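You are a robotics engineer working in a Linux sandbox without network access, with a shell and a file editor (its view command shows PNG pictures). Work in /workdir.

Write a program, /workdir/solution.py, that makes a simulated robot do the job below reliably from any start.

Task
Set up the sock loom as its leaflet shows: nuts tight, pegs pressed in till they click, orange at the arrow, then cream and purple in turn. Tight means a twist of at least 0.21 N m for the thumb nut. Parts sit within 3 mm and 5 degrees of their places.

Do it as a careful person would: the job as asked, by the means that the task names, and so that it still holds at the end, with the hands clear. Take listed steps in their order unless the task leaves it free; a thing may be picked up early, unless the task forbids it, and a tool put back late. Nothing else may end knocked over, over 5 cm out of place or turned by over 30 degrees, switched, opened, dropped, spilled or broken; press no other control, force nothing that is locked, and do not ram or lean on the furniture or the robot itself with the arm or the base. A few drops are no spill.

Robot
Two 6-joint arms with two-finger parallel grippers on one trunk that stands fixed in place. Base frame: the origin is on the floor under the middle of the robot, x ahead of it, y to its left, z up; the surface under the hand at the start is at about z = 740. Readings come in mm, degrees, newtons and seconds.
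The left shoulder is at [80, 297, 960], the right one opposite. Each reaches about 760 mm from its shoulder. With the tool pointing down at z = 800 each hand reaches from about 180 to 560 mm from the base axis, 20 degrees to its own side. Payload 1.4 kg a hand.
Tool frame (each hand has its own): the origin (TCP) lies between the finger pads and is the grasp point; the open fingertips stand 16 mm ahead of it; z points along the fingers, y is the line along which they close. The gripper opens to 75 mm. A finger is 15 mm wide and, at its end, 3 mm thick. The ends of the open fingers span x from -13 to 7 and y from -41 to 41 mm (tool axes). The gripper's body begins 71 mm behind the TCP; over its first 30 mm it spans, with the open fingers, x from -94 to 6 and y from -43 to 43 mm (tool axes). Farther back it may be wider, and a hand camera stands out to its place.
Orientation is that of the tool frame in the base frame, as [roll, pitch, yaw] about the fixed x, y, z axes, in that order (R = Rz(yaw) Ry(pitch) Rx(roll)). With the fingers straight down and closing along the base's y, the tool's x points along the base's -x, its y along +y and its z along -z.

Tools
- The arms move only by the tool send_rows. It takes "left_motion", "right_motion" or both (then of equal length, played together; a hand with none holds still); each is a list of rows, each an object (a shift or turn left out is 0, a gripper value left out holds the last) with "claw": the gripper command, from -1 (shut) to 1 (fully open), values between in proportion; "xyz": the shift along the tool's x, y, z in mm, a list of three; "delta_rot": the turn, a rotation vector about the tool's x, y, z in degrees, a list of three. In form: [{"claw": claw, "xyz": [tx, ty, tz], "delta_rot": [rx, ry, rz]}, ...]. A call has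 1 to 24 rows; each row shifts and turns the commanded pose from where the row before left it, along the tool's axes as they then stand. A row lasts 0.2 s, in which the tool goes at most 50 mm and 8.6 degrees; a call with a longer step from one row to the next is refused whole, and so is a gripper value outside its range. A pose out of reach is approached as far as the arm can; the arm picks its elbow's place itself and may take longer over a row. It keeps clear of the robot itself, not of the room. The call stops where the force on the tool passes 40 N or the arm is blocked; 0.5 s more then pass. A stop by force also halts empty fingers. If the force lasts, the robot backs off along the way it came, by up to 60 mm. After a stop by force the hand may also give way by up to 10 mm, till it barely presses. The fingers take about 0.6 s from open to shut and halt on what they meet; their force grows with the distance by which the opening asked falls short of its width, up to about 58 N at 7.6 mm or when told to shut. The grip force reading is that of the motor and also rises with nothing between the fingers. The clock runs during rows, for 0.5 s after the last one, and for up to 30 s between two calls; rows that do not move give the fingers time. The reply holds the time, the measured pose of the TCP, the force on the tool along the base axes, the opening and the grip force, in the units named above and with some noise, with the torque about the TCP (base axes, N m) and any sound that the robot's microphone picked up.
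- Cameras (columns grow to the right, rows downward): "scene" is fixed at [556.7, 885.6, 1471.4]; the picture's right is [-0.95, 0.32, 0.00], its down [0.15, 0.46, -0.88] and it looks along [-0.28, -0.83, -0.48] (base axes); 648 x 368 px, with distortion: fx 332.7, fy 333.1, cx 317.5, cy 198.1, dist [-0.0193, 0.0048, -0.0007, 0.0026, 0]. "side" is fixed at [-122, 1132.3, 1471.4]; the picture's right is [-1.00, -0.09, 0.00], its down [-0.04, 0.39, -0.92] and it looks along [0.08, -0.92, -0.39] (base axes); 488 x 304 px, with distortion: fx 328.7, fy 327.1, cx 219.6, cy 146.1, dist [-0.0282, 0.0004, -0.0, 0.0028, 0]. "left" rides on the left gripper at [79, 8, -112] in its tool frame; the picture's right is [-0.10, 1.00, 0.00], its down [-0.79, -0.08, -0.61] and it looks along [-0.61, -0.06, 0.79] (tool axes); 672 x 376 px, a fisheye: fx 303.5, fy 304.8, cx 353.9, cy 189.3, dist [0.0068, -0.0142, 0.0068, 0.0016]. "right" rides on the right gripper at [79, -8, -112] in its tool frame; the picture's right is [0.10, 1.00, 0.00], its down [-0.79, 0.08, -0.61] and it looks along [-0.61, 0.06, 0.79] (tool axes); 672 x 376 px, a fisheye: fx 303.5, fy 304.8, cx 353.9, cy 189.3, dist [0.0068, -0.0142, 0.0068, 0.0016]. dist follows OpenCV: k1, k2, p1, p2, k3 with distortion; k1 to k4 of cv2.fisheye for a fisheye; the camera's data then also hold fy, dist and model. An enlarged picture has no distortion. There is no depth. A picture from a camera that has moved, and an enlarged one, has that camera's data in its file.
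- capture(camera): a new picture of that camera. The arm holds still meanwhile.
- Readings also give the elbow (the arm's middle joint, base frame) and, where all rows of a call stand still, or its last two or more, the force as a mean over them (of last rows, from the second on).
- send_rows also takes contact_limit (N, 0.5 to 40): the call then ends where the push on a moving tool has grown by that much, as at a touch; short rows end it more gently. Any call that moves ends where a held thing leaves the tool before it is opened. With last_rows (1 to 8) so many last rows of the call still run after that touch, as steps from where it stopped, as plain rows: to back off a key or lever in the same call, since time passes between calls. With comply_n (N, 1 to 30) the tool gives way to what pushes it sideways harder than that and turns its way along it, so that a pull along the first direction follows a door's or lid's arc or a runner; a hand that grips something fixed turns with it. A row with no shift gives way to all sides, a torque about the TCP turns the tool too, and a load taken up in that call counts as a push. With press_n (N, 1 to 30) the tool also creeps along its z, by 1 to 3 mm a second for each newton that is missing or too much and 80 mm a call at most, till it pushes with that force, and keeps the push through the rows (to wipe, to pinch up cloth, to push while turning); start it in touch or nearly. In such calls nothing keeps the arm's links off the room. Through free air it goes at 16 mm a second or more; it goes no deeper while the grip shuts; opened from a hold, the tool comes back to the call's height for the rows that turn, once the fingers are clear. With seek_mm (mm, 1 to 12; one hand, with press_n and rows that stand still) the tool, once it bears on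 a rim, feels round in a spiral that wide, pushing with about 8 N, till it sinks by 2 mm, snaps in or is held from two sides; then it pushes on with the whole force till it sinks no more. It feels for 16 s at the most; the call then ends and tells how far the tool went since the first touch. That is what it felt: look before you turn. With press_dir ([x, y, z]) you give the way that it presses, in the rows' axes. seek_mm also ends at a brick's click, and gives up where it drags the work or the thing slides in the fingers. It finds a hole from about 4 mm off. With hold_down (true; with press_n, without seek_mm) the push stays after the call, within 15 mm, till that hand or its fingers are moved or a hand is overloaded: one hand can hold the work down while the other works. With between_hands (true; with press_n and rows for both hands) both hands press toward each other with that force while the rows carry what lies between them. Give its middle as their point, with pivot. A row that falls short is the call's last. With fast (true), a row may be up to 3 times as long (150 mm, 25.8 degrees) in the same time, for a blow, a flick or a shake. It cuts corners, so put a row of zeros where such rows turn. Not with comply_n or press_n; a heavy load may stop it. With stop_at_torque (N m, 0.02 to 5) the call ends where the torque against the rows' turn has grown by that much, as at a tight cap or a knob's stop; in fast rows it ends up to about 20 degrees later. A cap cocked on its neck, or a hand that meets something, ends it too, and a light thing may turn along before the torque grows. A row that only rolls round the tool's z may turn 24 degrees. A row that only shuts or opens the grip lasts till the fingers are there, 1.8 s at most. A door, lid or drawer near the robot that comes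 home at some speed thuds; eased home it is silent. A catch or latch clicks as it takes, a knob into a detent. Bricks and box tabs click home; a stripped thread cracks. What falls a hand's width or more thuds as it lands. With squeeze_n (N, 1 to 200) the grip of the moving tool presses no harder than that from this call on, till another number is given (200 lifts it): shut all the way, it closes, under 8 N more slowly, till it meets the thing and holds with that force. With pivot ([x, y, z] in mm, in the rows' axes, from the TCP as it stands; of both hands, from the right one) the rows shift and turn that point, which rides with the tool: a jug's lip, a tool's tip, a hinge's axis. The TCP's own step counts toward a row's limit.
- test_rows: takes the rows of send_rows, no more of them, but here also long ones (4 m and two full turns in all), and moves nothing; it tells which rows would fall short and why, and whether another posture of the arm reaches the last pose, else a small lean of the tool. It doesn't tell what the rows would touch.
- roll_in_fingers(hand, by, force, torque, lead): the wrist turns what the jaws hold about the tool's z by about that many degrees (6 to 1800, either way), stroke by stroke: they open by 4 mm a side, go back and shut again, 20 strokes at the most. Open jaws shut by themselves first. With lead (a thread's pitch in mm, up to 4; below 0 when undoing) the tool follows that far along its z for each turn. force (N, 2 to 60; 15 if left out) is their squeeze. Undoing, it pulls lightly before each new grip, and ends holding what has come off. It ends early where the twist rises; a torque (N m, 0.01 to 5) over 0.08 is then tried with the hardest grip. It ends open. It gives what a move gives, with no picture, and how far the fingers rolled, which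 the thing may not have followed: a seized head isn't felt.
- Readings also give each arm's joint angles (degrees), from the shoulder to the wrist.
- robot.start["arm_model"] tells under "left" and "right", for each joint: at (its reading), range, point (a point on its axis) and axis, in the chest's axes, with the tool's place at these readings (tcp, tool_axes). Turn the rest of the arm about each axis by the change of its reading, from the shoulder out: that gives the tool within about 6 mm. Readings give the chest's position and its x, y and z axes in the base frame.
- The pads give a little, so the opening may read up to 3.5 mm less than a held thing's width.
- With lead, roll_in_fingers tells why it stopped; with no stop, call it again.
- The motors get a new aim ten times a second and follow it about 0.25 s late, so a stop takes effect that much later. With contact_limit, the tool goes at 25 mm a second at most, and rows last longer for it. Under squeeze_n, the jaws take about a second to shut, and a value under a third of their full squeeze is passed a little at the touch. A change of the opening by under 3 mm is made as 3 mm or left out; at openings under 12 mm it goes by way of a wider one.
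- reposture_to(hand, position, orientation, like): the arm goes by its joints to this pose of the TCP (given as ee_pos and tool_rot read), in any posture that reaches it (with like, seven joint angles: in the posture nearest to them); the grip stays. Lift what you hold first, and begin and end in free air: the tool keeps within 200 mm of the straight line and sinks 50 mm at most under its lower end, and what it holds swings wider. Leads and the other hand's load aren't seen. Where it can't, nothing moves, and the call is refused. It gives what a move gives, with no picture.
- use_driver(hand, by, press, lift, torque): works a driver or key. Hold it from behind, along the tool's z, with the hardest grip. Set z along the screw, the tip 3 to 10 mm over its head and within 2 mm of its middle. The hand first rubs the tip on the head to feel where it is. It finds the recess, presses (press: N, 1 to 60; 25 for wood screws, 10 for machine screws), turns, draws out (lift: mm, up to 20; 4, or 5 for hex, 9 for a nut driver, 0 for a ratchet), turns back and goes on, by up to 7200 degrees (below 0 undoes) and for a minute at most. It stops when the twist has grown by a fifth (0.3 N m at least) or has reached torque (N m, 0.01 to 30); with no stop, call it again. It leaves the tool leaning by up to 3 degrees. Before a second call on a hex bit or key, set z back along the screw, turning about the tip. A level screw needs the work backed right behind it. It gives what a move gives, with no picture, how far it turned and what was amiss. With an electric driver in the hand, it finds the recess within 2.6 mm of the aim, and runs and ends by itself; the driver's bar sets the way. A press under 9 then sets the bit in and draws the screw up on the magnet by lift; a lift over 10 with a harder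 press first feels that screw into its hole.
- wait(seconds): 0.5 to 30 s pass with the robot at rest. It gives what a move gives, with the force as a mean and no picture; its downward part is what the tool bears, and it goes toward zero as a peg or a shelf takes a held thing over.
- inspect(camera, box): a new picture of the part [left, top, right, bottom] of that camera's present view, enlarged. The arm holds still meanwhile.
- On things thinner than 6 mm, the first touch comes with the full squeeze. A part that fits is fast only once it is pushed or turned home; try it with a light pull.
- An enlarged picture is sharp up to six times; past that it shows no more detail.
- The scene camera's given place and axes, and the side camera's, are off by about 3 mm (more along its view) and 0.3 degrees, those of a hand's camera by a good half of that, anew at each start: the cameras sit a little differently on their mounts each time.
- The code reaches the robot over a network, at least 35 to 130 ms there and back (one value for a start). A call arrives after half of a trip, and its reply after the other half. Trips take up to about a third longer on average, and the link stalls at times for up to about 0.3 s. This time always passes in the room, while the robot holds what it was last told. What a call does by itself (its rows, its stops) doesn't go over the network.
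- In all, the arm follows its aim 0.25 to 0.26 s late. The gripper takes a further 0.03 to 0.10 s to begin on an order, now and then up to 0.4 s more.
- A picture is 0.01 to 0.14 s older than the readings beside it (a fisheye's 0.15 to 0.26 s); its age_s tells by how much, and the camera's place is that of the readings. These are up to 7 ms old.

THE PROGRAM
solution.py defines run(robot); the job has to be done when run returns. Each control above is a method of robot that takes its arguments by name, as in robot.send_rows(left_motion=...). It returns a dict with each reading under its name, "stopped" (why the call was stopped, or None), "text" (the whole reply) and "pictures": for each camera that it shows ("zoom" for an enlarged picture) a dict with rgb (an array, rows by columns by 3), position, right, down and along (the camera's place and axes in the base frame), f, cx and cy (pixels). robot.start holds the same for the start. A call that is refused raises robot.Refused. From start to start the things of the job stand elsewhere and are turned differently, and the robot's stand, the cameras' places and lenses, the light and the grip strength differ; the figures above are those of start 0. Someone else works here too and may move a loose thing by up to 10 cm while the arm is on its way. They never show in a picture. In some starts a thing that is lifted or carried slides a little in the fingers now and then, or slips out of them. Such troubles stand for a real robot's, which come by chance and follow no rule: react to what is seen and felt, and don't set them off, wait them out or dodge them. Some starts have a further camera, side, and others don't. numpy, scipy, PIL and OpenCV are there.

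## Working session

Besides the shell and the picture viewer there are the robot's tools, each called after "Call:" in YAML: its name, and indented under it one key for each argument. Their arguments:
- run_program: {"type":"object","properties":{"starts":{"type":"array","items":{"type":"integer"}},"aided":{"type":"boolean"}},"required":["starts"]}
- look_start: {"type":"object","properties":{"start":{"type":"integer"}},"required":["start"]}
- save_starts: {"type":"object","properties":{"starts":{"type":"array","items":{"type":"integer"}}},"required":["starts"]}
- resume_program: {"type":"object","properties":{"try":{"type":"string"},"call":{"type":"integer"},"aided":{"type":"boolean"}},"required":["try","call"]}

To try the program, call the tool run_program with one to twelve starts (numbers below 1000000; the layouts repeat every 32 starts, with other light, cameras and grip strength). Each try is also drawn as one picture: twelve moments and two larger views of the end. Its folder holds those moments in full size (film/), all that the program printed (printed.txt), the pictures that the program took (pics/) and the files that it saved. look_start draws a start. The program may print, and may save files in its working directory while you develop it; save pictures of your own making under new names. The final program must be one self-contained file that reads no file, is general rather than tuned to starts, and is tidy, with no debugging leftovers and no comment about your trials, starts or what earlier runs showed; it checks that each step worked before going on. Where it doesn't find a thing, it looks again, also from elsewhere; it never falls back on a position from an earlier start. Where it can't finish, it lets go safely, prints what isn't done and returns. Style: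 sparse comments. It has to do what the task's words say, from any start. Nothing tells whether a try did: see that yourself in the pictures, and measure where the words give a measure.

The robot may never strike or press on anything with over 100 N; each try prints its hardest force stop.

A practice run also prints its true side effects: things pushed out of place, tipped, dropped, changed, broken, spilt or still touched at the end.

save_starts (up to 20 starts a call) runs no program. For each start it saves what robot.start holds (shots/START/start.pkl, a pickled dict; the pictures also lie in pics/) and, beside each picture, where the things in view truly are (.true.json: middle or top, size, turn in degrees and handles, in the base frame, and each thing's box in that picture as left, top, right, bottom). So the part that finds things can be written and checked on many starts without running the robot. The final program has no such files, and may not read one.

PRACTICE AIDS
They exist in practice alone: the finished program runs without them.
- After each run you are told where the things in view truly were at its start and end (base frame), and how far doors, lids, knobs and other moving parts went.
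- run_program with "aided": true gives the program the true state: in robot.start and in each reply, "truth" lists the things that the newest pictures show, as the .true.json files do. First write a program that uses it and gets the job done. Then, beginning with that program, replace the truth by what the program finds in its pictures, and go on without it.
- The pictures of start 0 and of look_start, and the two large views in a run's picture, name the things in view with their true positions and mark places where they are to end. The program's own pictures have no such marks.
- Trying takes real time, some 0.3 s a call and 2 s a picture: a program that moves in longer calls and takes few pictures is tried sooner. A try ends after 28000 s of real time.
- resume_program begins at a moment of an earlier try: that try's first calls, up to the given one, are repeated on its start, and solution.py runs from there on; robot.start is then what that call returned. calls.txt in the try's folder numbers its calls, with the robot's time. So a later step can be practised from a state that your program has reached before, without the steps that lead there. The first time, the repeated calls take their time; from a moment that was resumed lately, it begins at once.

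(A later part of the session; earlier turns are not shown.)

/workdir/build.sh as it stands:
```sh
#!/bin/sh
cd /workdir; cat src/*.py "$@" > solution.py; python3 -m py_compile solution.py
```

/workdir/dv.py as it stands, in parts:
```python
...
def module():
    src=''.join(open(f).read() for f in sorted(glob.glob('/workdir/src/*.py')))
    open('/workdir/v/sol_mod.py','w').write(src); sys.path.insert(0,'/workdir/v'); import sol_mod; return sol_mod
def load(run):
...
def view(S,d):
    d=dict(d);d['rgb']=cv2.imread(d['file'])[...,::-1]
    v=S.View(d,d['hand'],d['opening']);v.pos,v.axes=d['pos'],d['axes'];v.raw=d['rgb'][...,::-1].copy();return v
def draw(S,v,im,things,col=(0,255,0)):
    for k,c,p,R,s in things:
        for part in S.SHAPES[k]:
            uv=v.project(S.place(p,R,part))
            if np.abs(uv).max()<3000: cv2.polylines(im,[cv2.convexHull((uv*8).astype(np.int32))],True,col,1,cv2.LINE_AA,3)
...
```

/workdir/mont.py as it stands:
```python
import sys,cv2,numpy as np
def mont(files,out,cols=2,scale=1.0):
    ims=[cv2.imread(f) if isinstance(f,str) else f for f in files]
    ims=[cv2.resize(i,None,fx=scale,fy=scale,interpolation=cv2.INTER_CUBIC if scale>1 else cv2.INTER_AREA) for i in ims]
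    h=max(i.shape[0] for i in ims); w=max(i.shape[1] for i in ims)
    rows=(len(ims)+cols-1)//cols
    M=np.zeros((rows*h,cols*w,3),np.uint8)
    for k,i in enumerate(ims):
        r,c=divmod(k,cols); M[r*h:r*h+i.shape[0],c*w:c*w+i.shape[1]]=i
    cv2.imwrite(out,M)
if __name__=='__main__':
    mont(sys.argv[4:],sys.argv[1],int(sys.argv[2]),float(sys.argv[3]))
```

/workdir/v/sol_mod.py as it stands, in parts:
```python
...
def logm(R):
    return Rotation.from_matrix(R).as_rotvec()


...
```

Call:
run_program:
  starts: [0]
  aided: true

```text
start 0: the program crashed; ended at 33 s after 23 calls; force stops 1, the hardest at 40 N; side effects: loom board is still touched; picture: runs/018_start0/film.png
truly, at the start (base frame, mm): loom bridge middle [257.0, 87.0, 757.0], turned 77.0 degrees; loom bridge middle [305.0, -237.0, 757.0], turned -90.0 degrees; thumb nut middle [315.0, -50.0, 758.0], turned -90.0 degrees; thumb nut middle [299.0, -102.0, 758.0], turned 110.0 degrees; loom peg middle [375.0, 328.0, 754.0], turned 88.0 degrees; loom peg middle [421.0, -482.0, 758.0], turned 11.0 degrees; loom peg middle [309.0, 139.0, 758.0], turned -177.0 degrees; loom peg middle [290.0, -312.0, 758.0], turned 176.0 degrees; loom peg middle [340.0, 268.0, 758.0], turned 76.0 degrees; loom peg middle [310.0, -447.0, 758.0], turned -99.0 degrees; loom peg middle [352.0, 151.0, 758.0], turned 109.0 degrees; loom peg middle [338.0, -336.0, 758.0], turned -95.0 degrees; loom peg middle [431.0, 185.0, 779.0], turned -90.0 degrees; loom peg middle [431.0, -365.0, 779.0], turned -90.0 degrees; loom peg middle [459.0, 291.0, 758.0], turned 96.0 degrees; loom peg middle [460.0, -458.0, 758.0], turned 142.0 degrees
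truly, at the end (base frame, mm): loom bridge middle [257.0, 87.0, 757.0], turned 77.0 degrees; loom bridge middle [305.0, -237.0, 757.0], turned -90.0 degrees; thumb nut middle [315.0, -50.0, 758.0], turned -90.0 degrees; thumb nut middle [299.0, -102.0, 758.0], turned 110.0 degrees; loom peg middle [375.0, 328.0, 754.0], turned 88.0 degrees; loom peg middle [421.0, -482.0, 758.0], turned 11.0 degrees; loom peg middle [309.0, 139.0, 758.0], turned -177.0 degrees; loom peg middle [290.0, -312.0, 758.0], turned 176.0 degrees; loom peg middle [340.0, 268.0, 758.0], turned 76.0 degrees; loom peg middle [310.0, -447.0, 758.0], turned -99.0 degrees; loom peg middle [352.0, 151.0, 758.0], turned 109.0 degrees; loom peg middle [338.0, -336.0, 758.0], turned -95.0 degrees; loom peg middle [431.0, 185.0, 779.0], turned -90.0 degrees; loom peg middle [431.0, -365.0, 779.0], turned -90.0 degrees; loom peg middle [459.0, 291.0, 758.0], turned 96.0 degrees; loom peg middle [460.0, -458.0, 758.0], turned 142.0 degrees
origin [440. -90.   0.]
refit [ 0.3 -0.2 -1.7] 0.90 1.00 1 view 4
bridge x [0. 1. 0.]
0 28.15950244280893 [6.1 0.  6.3]
180 18.502471998883905 [ 9.9 -0.   6.3]
refit [-0.6  0.9  0.7] 0.79 1.00 1 view 5
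Traceback (most recent call last):
  File "solution.py", line 937, in run
    a.line(p+18*UP,R); a.settle(p+18*UP,R); a.line(p,R); print('miss',a.settle(p,R)); a.grip(0,30); info(a,'grip')
                                            ~~~~~~^^^^^
  File "solution.py", line 700, in line
    self.follow(self.joints(p0 + (p - p0) * t, R0 @ expm(turn * t)), **options)
    ~~~~~~~~~~~^^^^^^^^^^^^^^^^^^^^^^^^^^^^^^^^^^^^^^^^^^^^^^^^^^^^^^^^^^^^^^^^
  File "solution.py", line 693, in follow
    self.play(commands, learn=not np.any(strain), **options)
    ~~~~~~~~~^^^^^^^^^^^^^^^^^^^^^^^^^^^^^^^^^^^^^^^^^^^^^^^
  File "solution.py", line 680, in play
    raise Trouble(reply['stopped'])
<run_path>.Trouble: stopped in row 4 (right hand): the force on the tool passed its limit at 40 N (the readings are from after the stop); the commanded pose is now the measured one
```

```bash
cd /workdir && for r in runs/018_*; do echo $r; head -32 $r/printed.txt | cut -c1-330 | sed 's/  */ /g'; done
```

```text
runs/018_start0
origin [440. -90. 0.]
refit [ 0.3 -0.2 -1.7] 0.90 1.00 1 view 4
bridge x [0. 1. 0.]
0 28.15950244280893 [6.1 0. 6.3]
180 18.502471998883905 [ 9.9 -0. 6.3]
refit [-0.6 0.9 0.7] 0.79 1.00 1 view 5
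Traceback (most recent call last):
 File "solution.py", line 937, in run
 a.line(p+18*UP,R); a.settle(p+18*UP,R); a.line(p,R); print('miss',a.settle(p,R)); a.grip(0,30); info(a,'grip')
 ~~~~~~^^^^^
 File "solution.py", line 700, in line
 self.follow(self.joints(p0 + (p - p0) * t, R0 @ expm(turn * t)), **options)
 ~~~~~~~~~~~^^^^^^^^^^^^^^^^^^^^^^^^^^^^^^^^^^^^^^^^^^^^^^^^^^^^^^^^^^^^^^^^
 File "solution.py", line 693, in follow
 self.play(commands, learn=not np.any(strain), **options)
 ~~~~~~~~~^^^^^^^^^^^^^^^^^^^^^^^^^^^^^^^^^^^^^^^^^^^^^^^
 File "solution.py", line 680, in play
 raise Trouble(reply['stopped'])
<run_path>.Trouble: stopped in row 4 (right hand): the force on the tool passed its limit at 40 N (the readings are from after the stop); the commanded pose is now the measured one
```

```bash
cd /workdir && ls runs/018_start0/film | tail -3; tail -8 runs/018_start0/calls.txt; python3 - <<'E'
from dv import *
import glob
np.set_printoptions(precision=1,suppress=True,linewidth=190)
S=module();V=load('018_start0');ims=[]
for i in (4,5):
    d=V[i];v=view(S,d);im=v.raw;draw(S,v,im,d['extra']);ims.append(im[::-1,::-1].copy());print(d['holes'],d['tool'][0],d['before'][0],d['q'],d['extra'][0][2],np.degrees(S.logm(d['extra'][0][3])))
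F=sorted(glob.glob('runs/018_start0/film/*'));print(F[-3:]);ims+=[cv2.imread(f) for f in F[-2:]]
mont(ims,'v/a.png',2,1)
E
```

```text
09_33s.png
10_33s.png
11_33s.png
16 24.4 s send_rows
17 25.6 s send_rows
18 27.1 s send_rows
19 28.3 s send_rows
20 29.5 s send_rows
21 30.7 s send_rows
22 31.9 s send_rows
23 33.3 s send_rows
7 [-115.  -186.5  886.6] [-116.6 -186.3  886.2] [-14.4   9.8 120.3  54.2  73.5  61.8] [-135.1 -167.4  760.8] [-0.8 -3.3 89.5]
4 [-136.7 -164.3  811.7] [-134.8 -163.5  812.3] [ 13.6   1.8 142.8  25.7  77.1 -73.4] [-135.6 -166.3  762. ] [-0.1 -0.1 89.3]
['runs/018_start0/film/09_33s.png', 'runs/018_start0/film/10_33s.png', 'runs/018_start0/film/11_33s.png']
```

View /workdir/v/a.png

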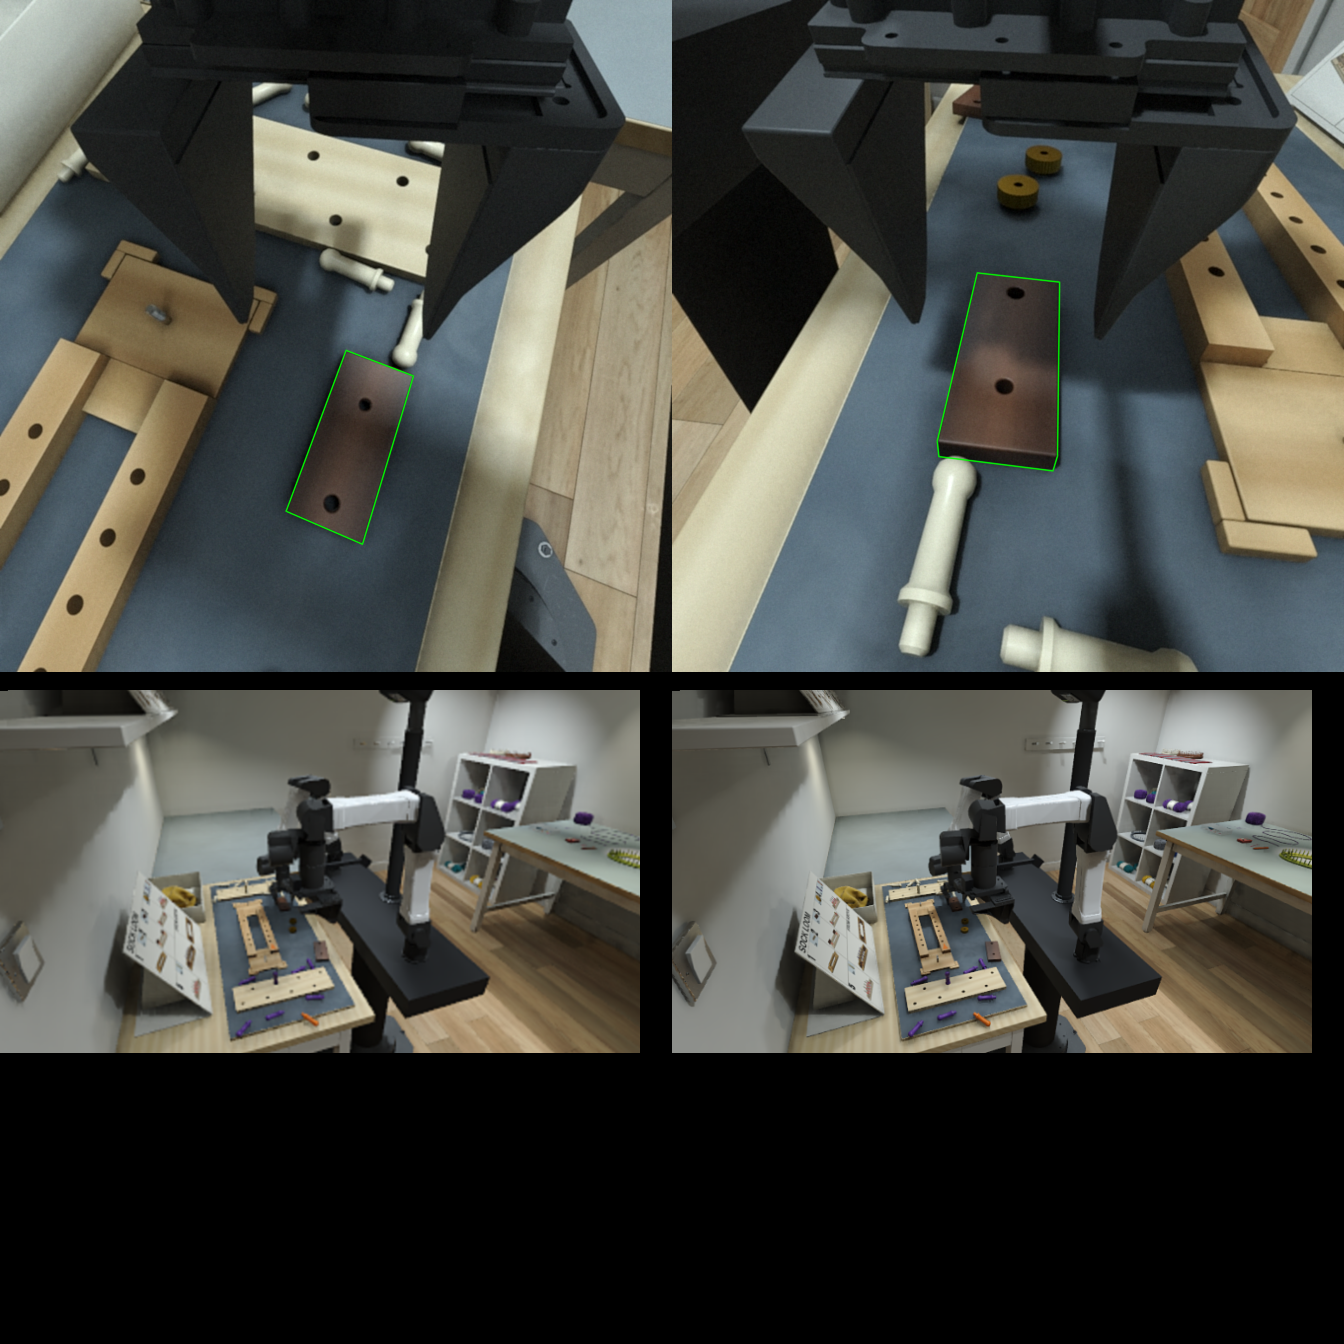

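```bash
cd /workdir && sed -i 's/a.line(p+18\*UP,R); a.settle(p+18\*UP,R); a.line(p,R);/a.line(p+18*UP,R,step=8); a.settle(p+18*UP,R); a.line(p,R,step=2.5); info(a,"low",p);/' x9.py && ./build.sh dbg.py xl.py x9.py
```

```text
(no output)
```

Call:
run_program:
  starts: [0]
  aided: true

```text
start 0: the program crashed; ended at 115 s after 69 calls; force stops 0; side effects: sl frame is still touched; picture: runs/019_start0/film.png
truly, at the start (base frame, mm): loom bridge middle [257.0, 87.0, 757.0], turned 77.0 degrees; loom bridge middle [305.0, -237.0, 757.0], turned -90.0 degrees; thumb nut middle [315.0, -50.0, 758.0], turned -90.0 degrees; thumb nut middle [299.0, -102.0, 758.0], turned 110.0 degrees; loom peg middle [375.0, 328.0, 754.0], turned 88.0 degrees; loom peg middle [421.0, -482.0, 758.0], turned 11.0 degrees; loom peg middle [309.0, 139.0, 758.0], turned -177.0 degrees; loom peg middle [290.0, -312.0, 758.0], turned 176.0 degrees; loom peg middle [340.0, 268.0, 758.0], turned 76.0 degrees; loom peg middle [310.0, -447.0, 758.0], turned -99.0 degrees; loom peg middle [352.0, 151.0, 758.0], turned 109.0 degrees; loom peg middle [338.0, -336.0, 758.0], turned -95.0 degrees; loom peg middle [431.0, 185.0, 779.0], turned -90.0 degrees; loom peg middle [431.0, -365.0, 779.0], turned -90.0 degrees; loom peg middle [459.0, 291.0, 758.0], turned 96.0 degrees; loom peg middle [460.0, -458.0, 758.0], turned 142.0 degrees
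truly, at the end (base frame, mm): loom bridge middle [257.0, 87.0, 757.0], turned 77.0 degrees; loom bridge middle [440.0, -243.0, 765.0], turned -90.0 degrees; thumb nut middle [315.0, -50.0, 758.0], turned -90.0 degrees; thumb nut middle [441.0, -241.0, 785.0], turned -4.0 degrees; loom peg middle [375.0, 328.0, 754.0], turned 90.0 degrees; loom peg middle [421.0, -482.0, 758.0], turned 11.0 degrees; loom peg middle [309.0, 139.0, 758.0], turned -177.0 degrees; loom peg middle [290.0, -312.0, 758.0], turned 176.0 degrees; loom peg middle [340.0, 268.0, 758.0], turned 76.0 degrees; loom peg middle [310.0, -447.0, 758.0], turned -99.0 degrees; loom peg middle [352.0, 151.0, 758.0], turned 109.0 degrees; loom peg middle [338.0, -336.0, 758.0], turned -95.0 degrees; loom peg middle [431.0, 185.0, 779.0], turned -90.0 degrees; loom peg middle [431.0, -365.0, 779.0], turned -90.0 degrees; loom peg middle [459.0, 291.0, 758.0], turned 96.0 degrees; loom peg middle [460.0, -458.0, 758.0], turned 142.0 degrees
 [-0.6  1.3  0.1] 0.77 1.00 1 view 5
low t29.9 [-138.4 -160.1  770. ] F [-2.   1.3 10.8] e [-0.7  1.8  0.9 -1.8 -1.3 -1.3] w 61.9 0.1 [] [-135.4 -159.8  767.7]
miss [ 3.1  0.8 -1.1  0.4 -0.5 -0.4]
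grip t39.3 [-135.4 -160.4  768.7] F [-5.3  0.6 22.5] e [-0.6  3.9  1.  -2.3 -1.4 -1.2] w 42.3 28.5 []
   held [6.7 1.3 5.9] moved [ 0.1  1.2 -0.4] [-0.2  0.5 -0.3] 0.98 0.72 view 6
   spots [array([54.4,  0.2]), array([32.7, 28.7]), array([-0.7,  0.2])]
holes 3
   held [6.7 1.3 5.9] moved [ 0. -0.  0.] [-0.1 -0.   0. ] 0.97 0.72 view 8
   spots [array([54. ,  0.3]), array([-0.7,  0.2]), array([48.5, 37.5]), array([-18.1, -24.1])]
  peck [-0.2  0.4  2.   0.5 -0.4  0.3] [ 0.6 -1.  -5.7  0.1 -0.3 -0.1] [-0.7  1.3  3.2]
  down [  0.5   0.3 -18.9   0.2  -0.1  -0.3] [ 1.2 -0.7  2.9]
  seated [ -0.3   0.2 -26.3  -0.1   0.1  -0.1] [0.5 0.1 5.4] 
refit [-0.6  0.4 -1.1] 0.78 1.00 1 view 10
refit [ 2.4  2.6 -2.2] 0.60 1.00 1 view 11
low t72.5 [-139.5   -7.8  769.3] F [1.4 0.2 2.3] e [ 0.2  1.3  0.5 -0.4 -0.8  0.8] w 48.4 0.0 [] [-138.7   -9.5  769.8]
miss [ 0.4  0.2  0.9 -0.5 -0.3  0.5]
grip t77.6 [-139.1   -9.8  768.7] F [1.3 1.3 5. ] e [-0.3  1.2  0.4 -0.4 -0.6  0.9] w 26.6 16.8 []
   held [-2.2  1.8  4.3] moved [-1.8  1.5 -0.5] [-0.4 -0.3  0.2] 0.50 0.57 view 12
   spots [array([  4.5, -22.1]), array([0.2, 5.2]), array([-1.6, 11.7]), array([ 3.5, 14.9]), array([ 1.7, -0.3])]
holes 9
   held [-2.5  2.   4.9] moved [-0.3  0.2  0.6] [ 0.1 -0.  -0.1] 0.58 0.57 view 14
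   spots [array([-13.4,   4.3]), array([ 0.9, 18.7]), array([-11.7,  14.7]), array([-30.8,  17.4])]
  peck [ 0.4 -0.   2.4] [ 0.9  1.  -3.1] [-0.1 -0.8  6.8] 
Traceback (most recent call last):
  File "solution.py", line 969, in run
    r=robot.roll_in_fingers(hand='right',by=720,force=15,lead=1.0,torque=0.3); a.cmd=None; a.read(r); info(a,'roll',where())
                                                                                                      ~~~~^^^^^^^^^^^^^^^^^^
  File "solution.py", line 880, in info
    print(tag,'t%.1f'%r['time_s'],p,'F',np.array(r[h+'_ft_force']),'e',a.cmd-a.motor,'w',a.opening,r[h+'_grasp_force'],extra,*more)
                                                                       ~~~~~^~~~~~~~
TypeError: unsupported operand type(s) for -: 'NoneType' and 'float'
```

```bash
cd /workdir && for r in runs/019_*; do echo $r; head -36 $r/printed.txt | cut -c1-330 | sed 's/  */ /g'; done
```

```text
runs/019_start0
origin [440. -90. 0.]
refit [ 0.4 -0.1 -1.7] 0.89 1.00 1 view 4
bridge x [0. 1. 0.]
0 26.96302988142287 [6.1 0. 6.3]
180 18.287515301417557 [ 9.9 -0. 6.3]
refit [-0.6 1.3 0.1] 0.77 1.00 1 view 5
low t29.9 [-138.4 -160.1 770. ] F [-2. 1.3 10.8] e [-0.7 1.8 0.9 -1.8 -1.3 -1.3] w 61.9 0.1 [] [-135.4 -159.8 767.7]
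miss [ 3.1 0.8 -1.1 0.4 -0.5 -0.4]
grip t39.3 [-135.4 -160.4 768.7] F [-5.3 0.6 22.5] e [-0.6 3.9 1. -2.3 -1.4 -1.2] w 42.3 28.5 []
 held [6.7 1.3 5.9] moved [ 0.1 1.2 -0.4] [-0.2 0.5 -0.3] 0.98 0.72 view 6
 spots [array([54.4, 0.2]), array([32.7, 28.7]), array([-0.7, 0.2])]
holes 3
 held [6.7 1.3 5.9] moved [ 0. -0. 0.] [-0.1 -0. 0. ] 0.97 0.72 view 8
 spots [array([54. , 0.3]), array([-0.7, 0.2]), array([48.5, 37.5]), array([-18.1, -24.1])]
 peck [-0.2 0.4 2. 0.5 -0.4 0.3] [ 0.6 -1. -5.7 0.1 -0.3 -0.1] [-0.7 1.3 3.2]
 down [ 0.5 0.3 -18.9 0.2 -0.1 -0.3] [ 1.2 -0.7 2.9]
 seated [ -0.3 0.2 -26.3 -0.1 0.1 -0.1] [0.5 0.1 5.4] 
refit [-0.6 0.4 -1.1] 0.78 1.00 1 view 10
refit [ 2.4 2.6 -2.2] 0.60 1.00 1 view 11
low t72.5 [-139.5 -7.8 769.3] F [1.4 0.2 2.3] e [ 0.2 1.3 0.5 -0.4 -0.8 0.8] w 48.4 0.0 [] [-138.7 -9.5 769.8]
miss [ 0.4 0.2 0.9 -0.5 -0.3 0.5]
grip t77.6 [-139.1 -9.8 768.7] F [1.3 1.3 5. ] e [-0.3 1.2 0.4 -0.4 -0.6 0.9] w 26.6 16.8 []
 held [-2.2 1.8 4.3] moved [-1.8 1.5 -0.5] [-0.4 -0.3 0.2] 0.50 0.57 view 12
 spots [array([ 4.5, -22.1]), array([0.2, 5.2]), array([-1.6, 11.7]), array([ 3.5, 14.9]), array([ 1.7, -0.3])]
holes 9
 held [-2.5 2. 4.9] moved [-0.3 0.2 0.6] [ 0.1 -0. -0.1] 0.58 0.57 view 14
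 spots [array([-13.4, 4.3]), array([ 0.9, 18.7]), array([-11.7, 14.7]), array([-30.8, 17.4])]
 peck [ 0.4 -0. 2.4] [ 0.9 1. -3.1] [-0.1 -0.8 6.8] 
Traceback (most recent call last):
 File "solution.py", line 969, in run
 r=robot.roll_in_fingers(hand='right',by=720,force=15,lead=1.0,torque=0.3); a.cmd=None; a.read(r); info(a,'roll',where())
 ~~~~^^^^^^^^^^^^^^^^^^
```

```bash
cd /workdir && python3 - <<'E'
from dv import *
import glob
S=module();V=load('019_start0');ims=[]
for i in (8,11,12,14,15,17):
    d=V[i];v=view(S,d);im=(255*(v.raw/255.)**.7).astype(np.uint8);draw(S,v,im,d.get('extra',[])[-1:]);ims.append(im[::-1,::-1].copy())
mont(ims,'v/a.png',3,.9)
E
```

```text
(no output)
```

View /workdir/v/a.png

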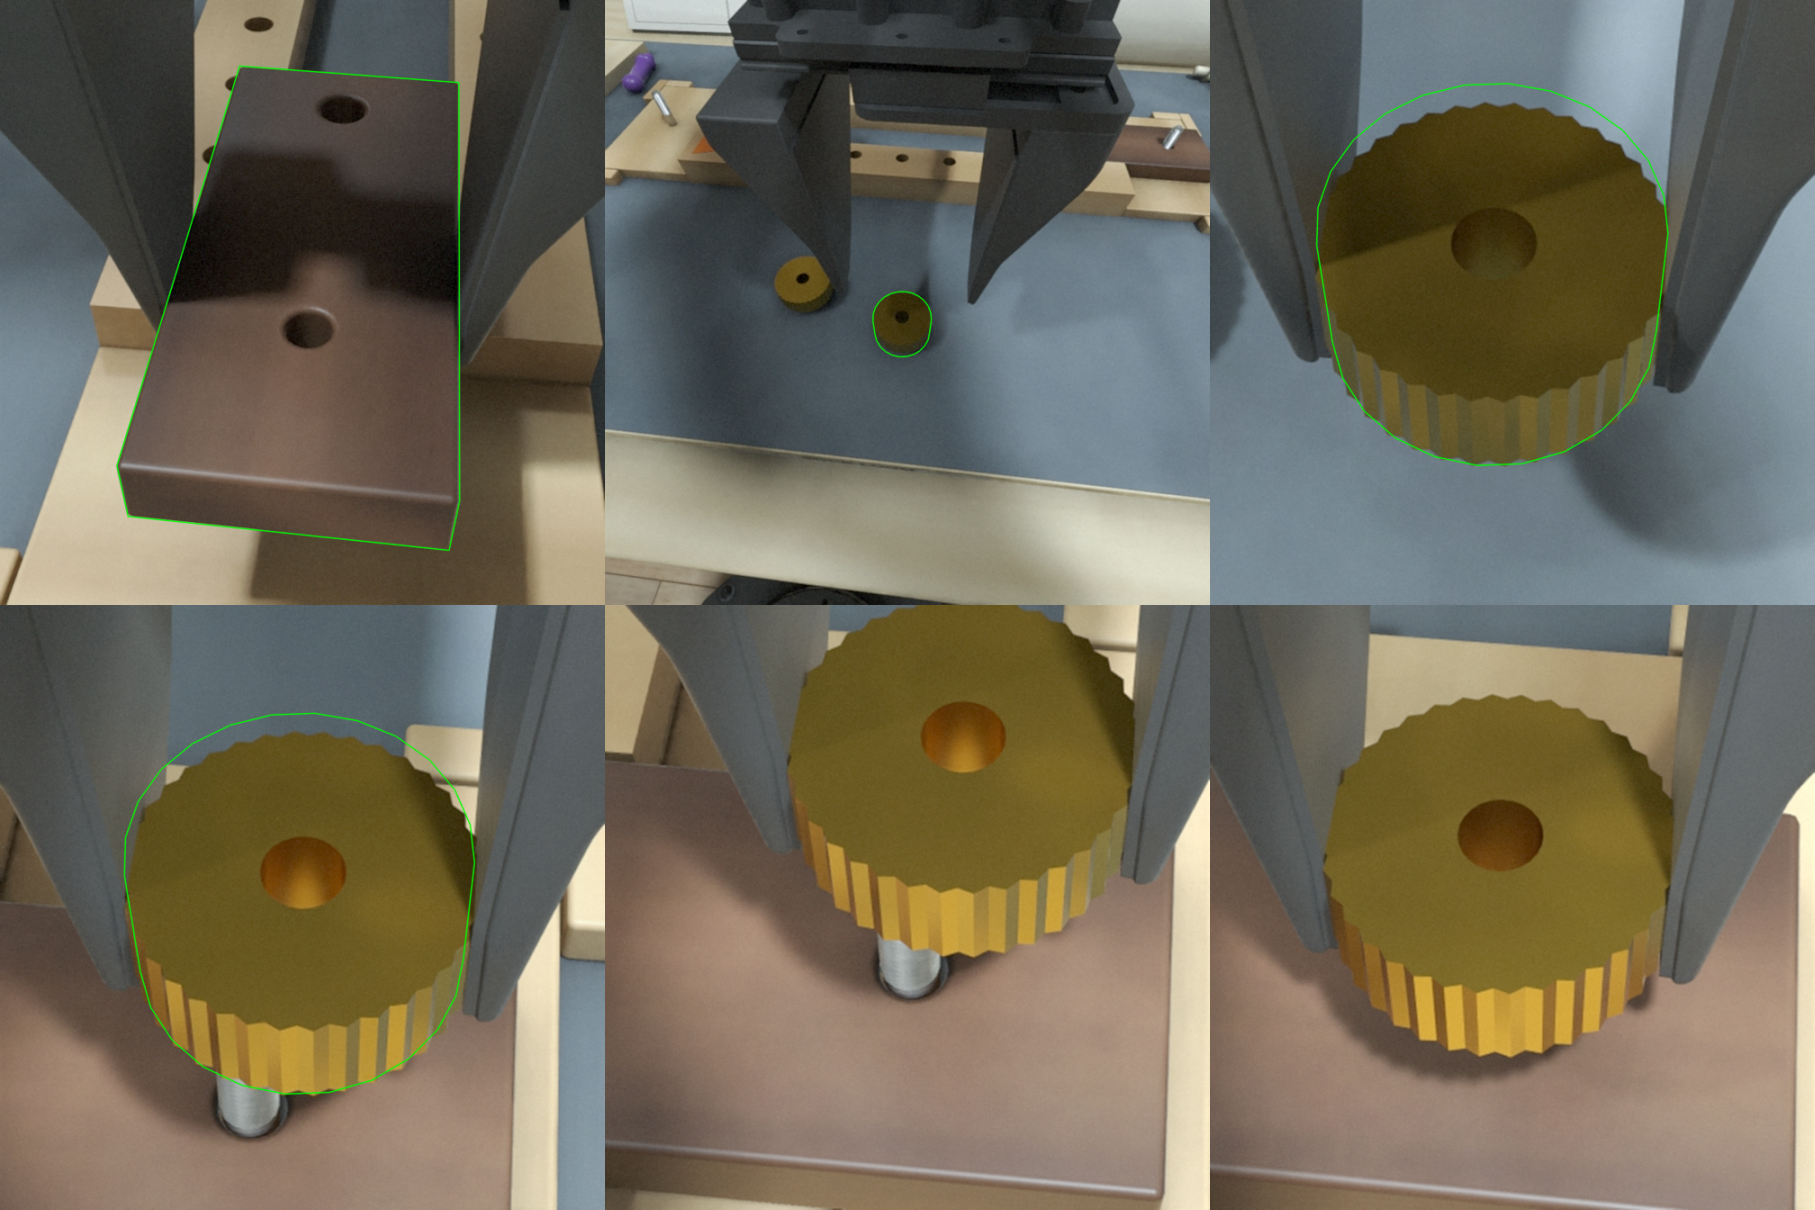

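```bash
cd /workdir && ls && cat build.sh && wc -l src/*.py *.py
```

```text
__pycache__
arm0.py
build.sh
cal0.py
dbg.py
ds.py
dv.py
f1.py
f2.py
kin.py
mont.py
old
ortho.py
p1.py
p2.py
p3.py
p4.py
pics
runs
shots
solution.py
src
start0
truth.py
v
vw.py
x7.py
x8.py
x9.py
xc.py
xl.py
#!/bin/sh
cd /workdir; cat src/*.py "$@" > solution.py; python3 -m py_compile solution.py
   140 src/a_kin.py
   114 src/b_world.py
   149 src/c_view.py
   183 src/d_find.py
   263 src/e_arm.py
   172 arm0.py
   109 cal0.py
    31 dbg.py
    11 ds.py
    36 dv.py
    47 f1.py
    24 f2.py
    59 kin.py
    12 mont.py
    15 ortho.py
    17 p1.py
    15 p2.py
    26 p3.py
     9 p4.py
   975 solution.py
    13 truth.py
     6 vw.py
    24 x7.py
    49 x8.py
    65 x9.py
    17 xc.py
    30 xl.py
  2611 total
```

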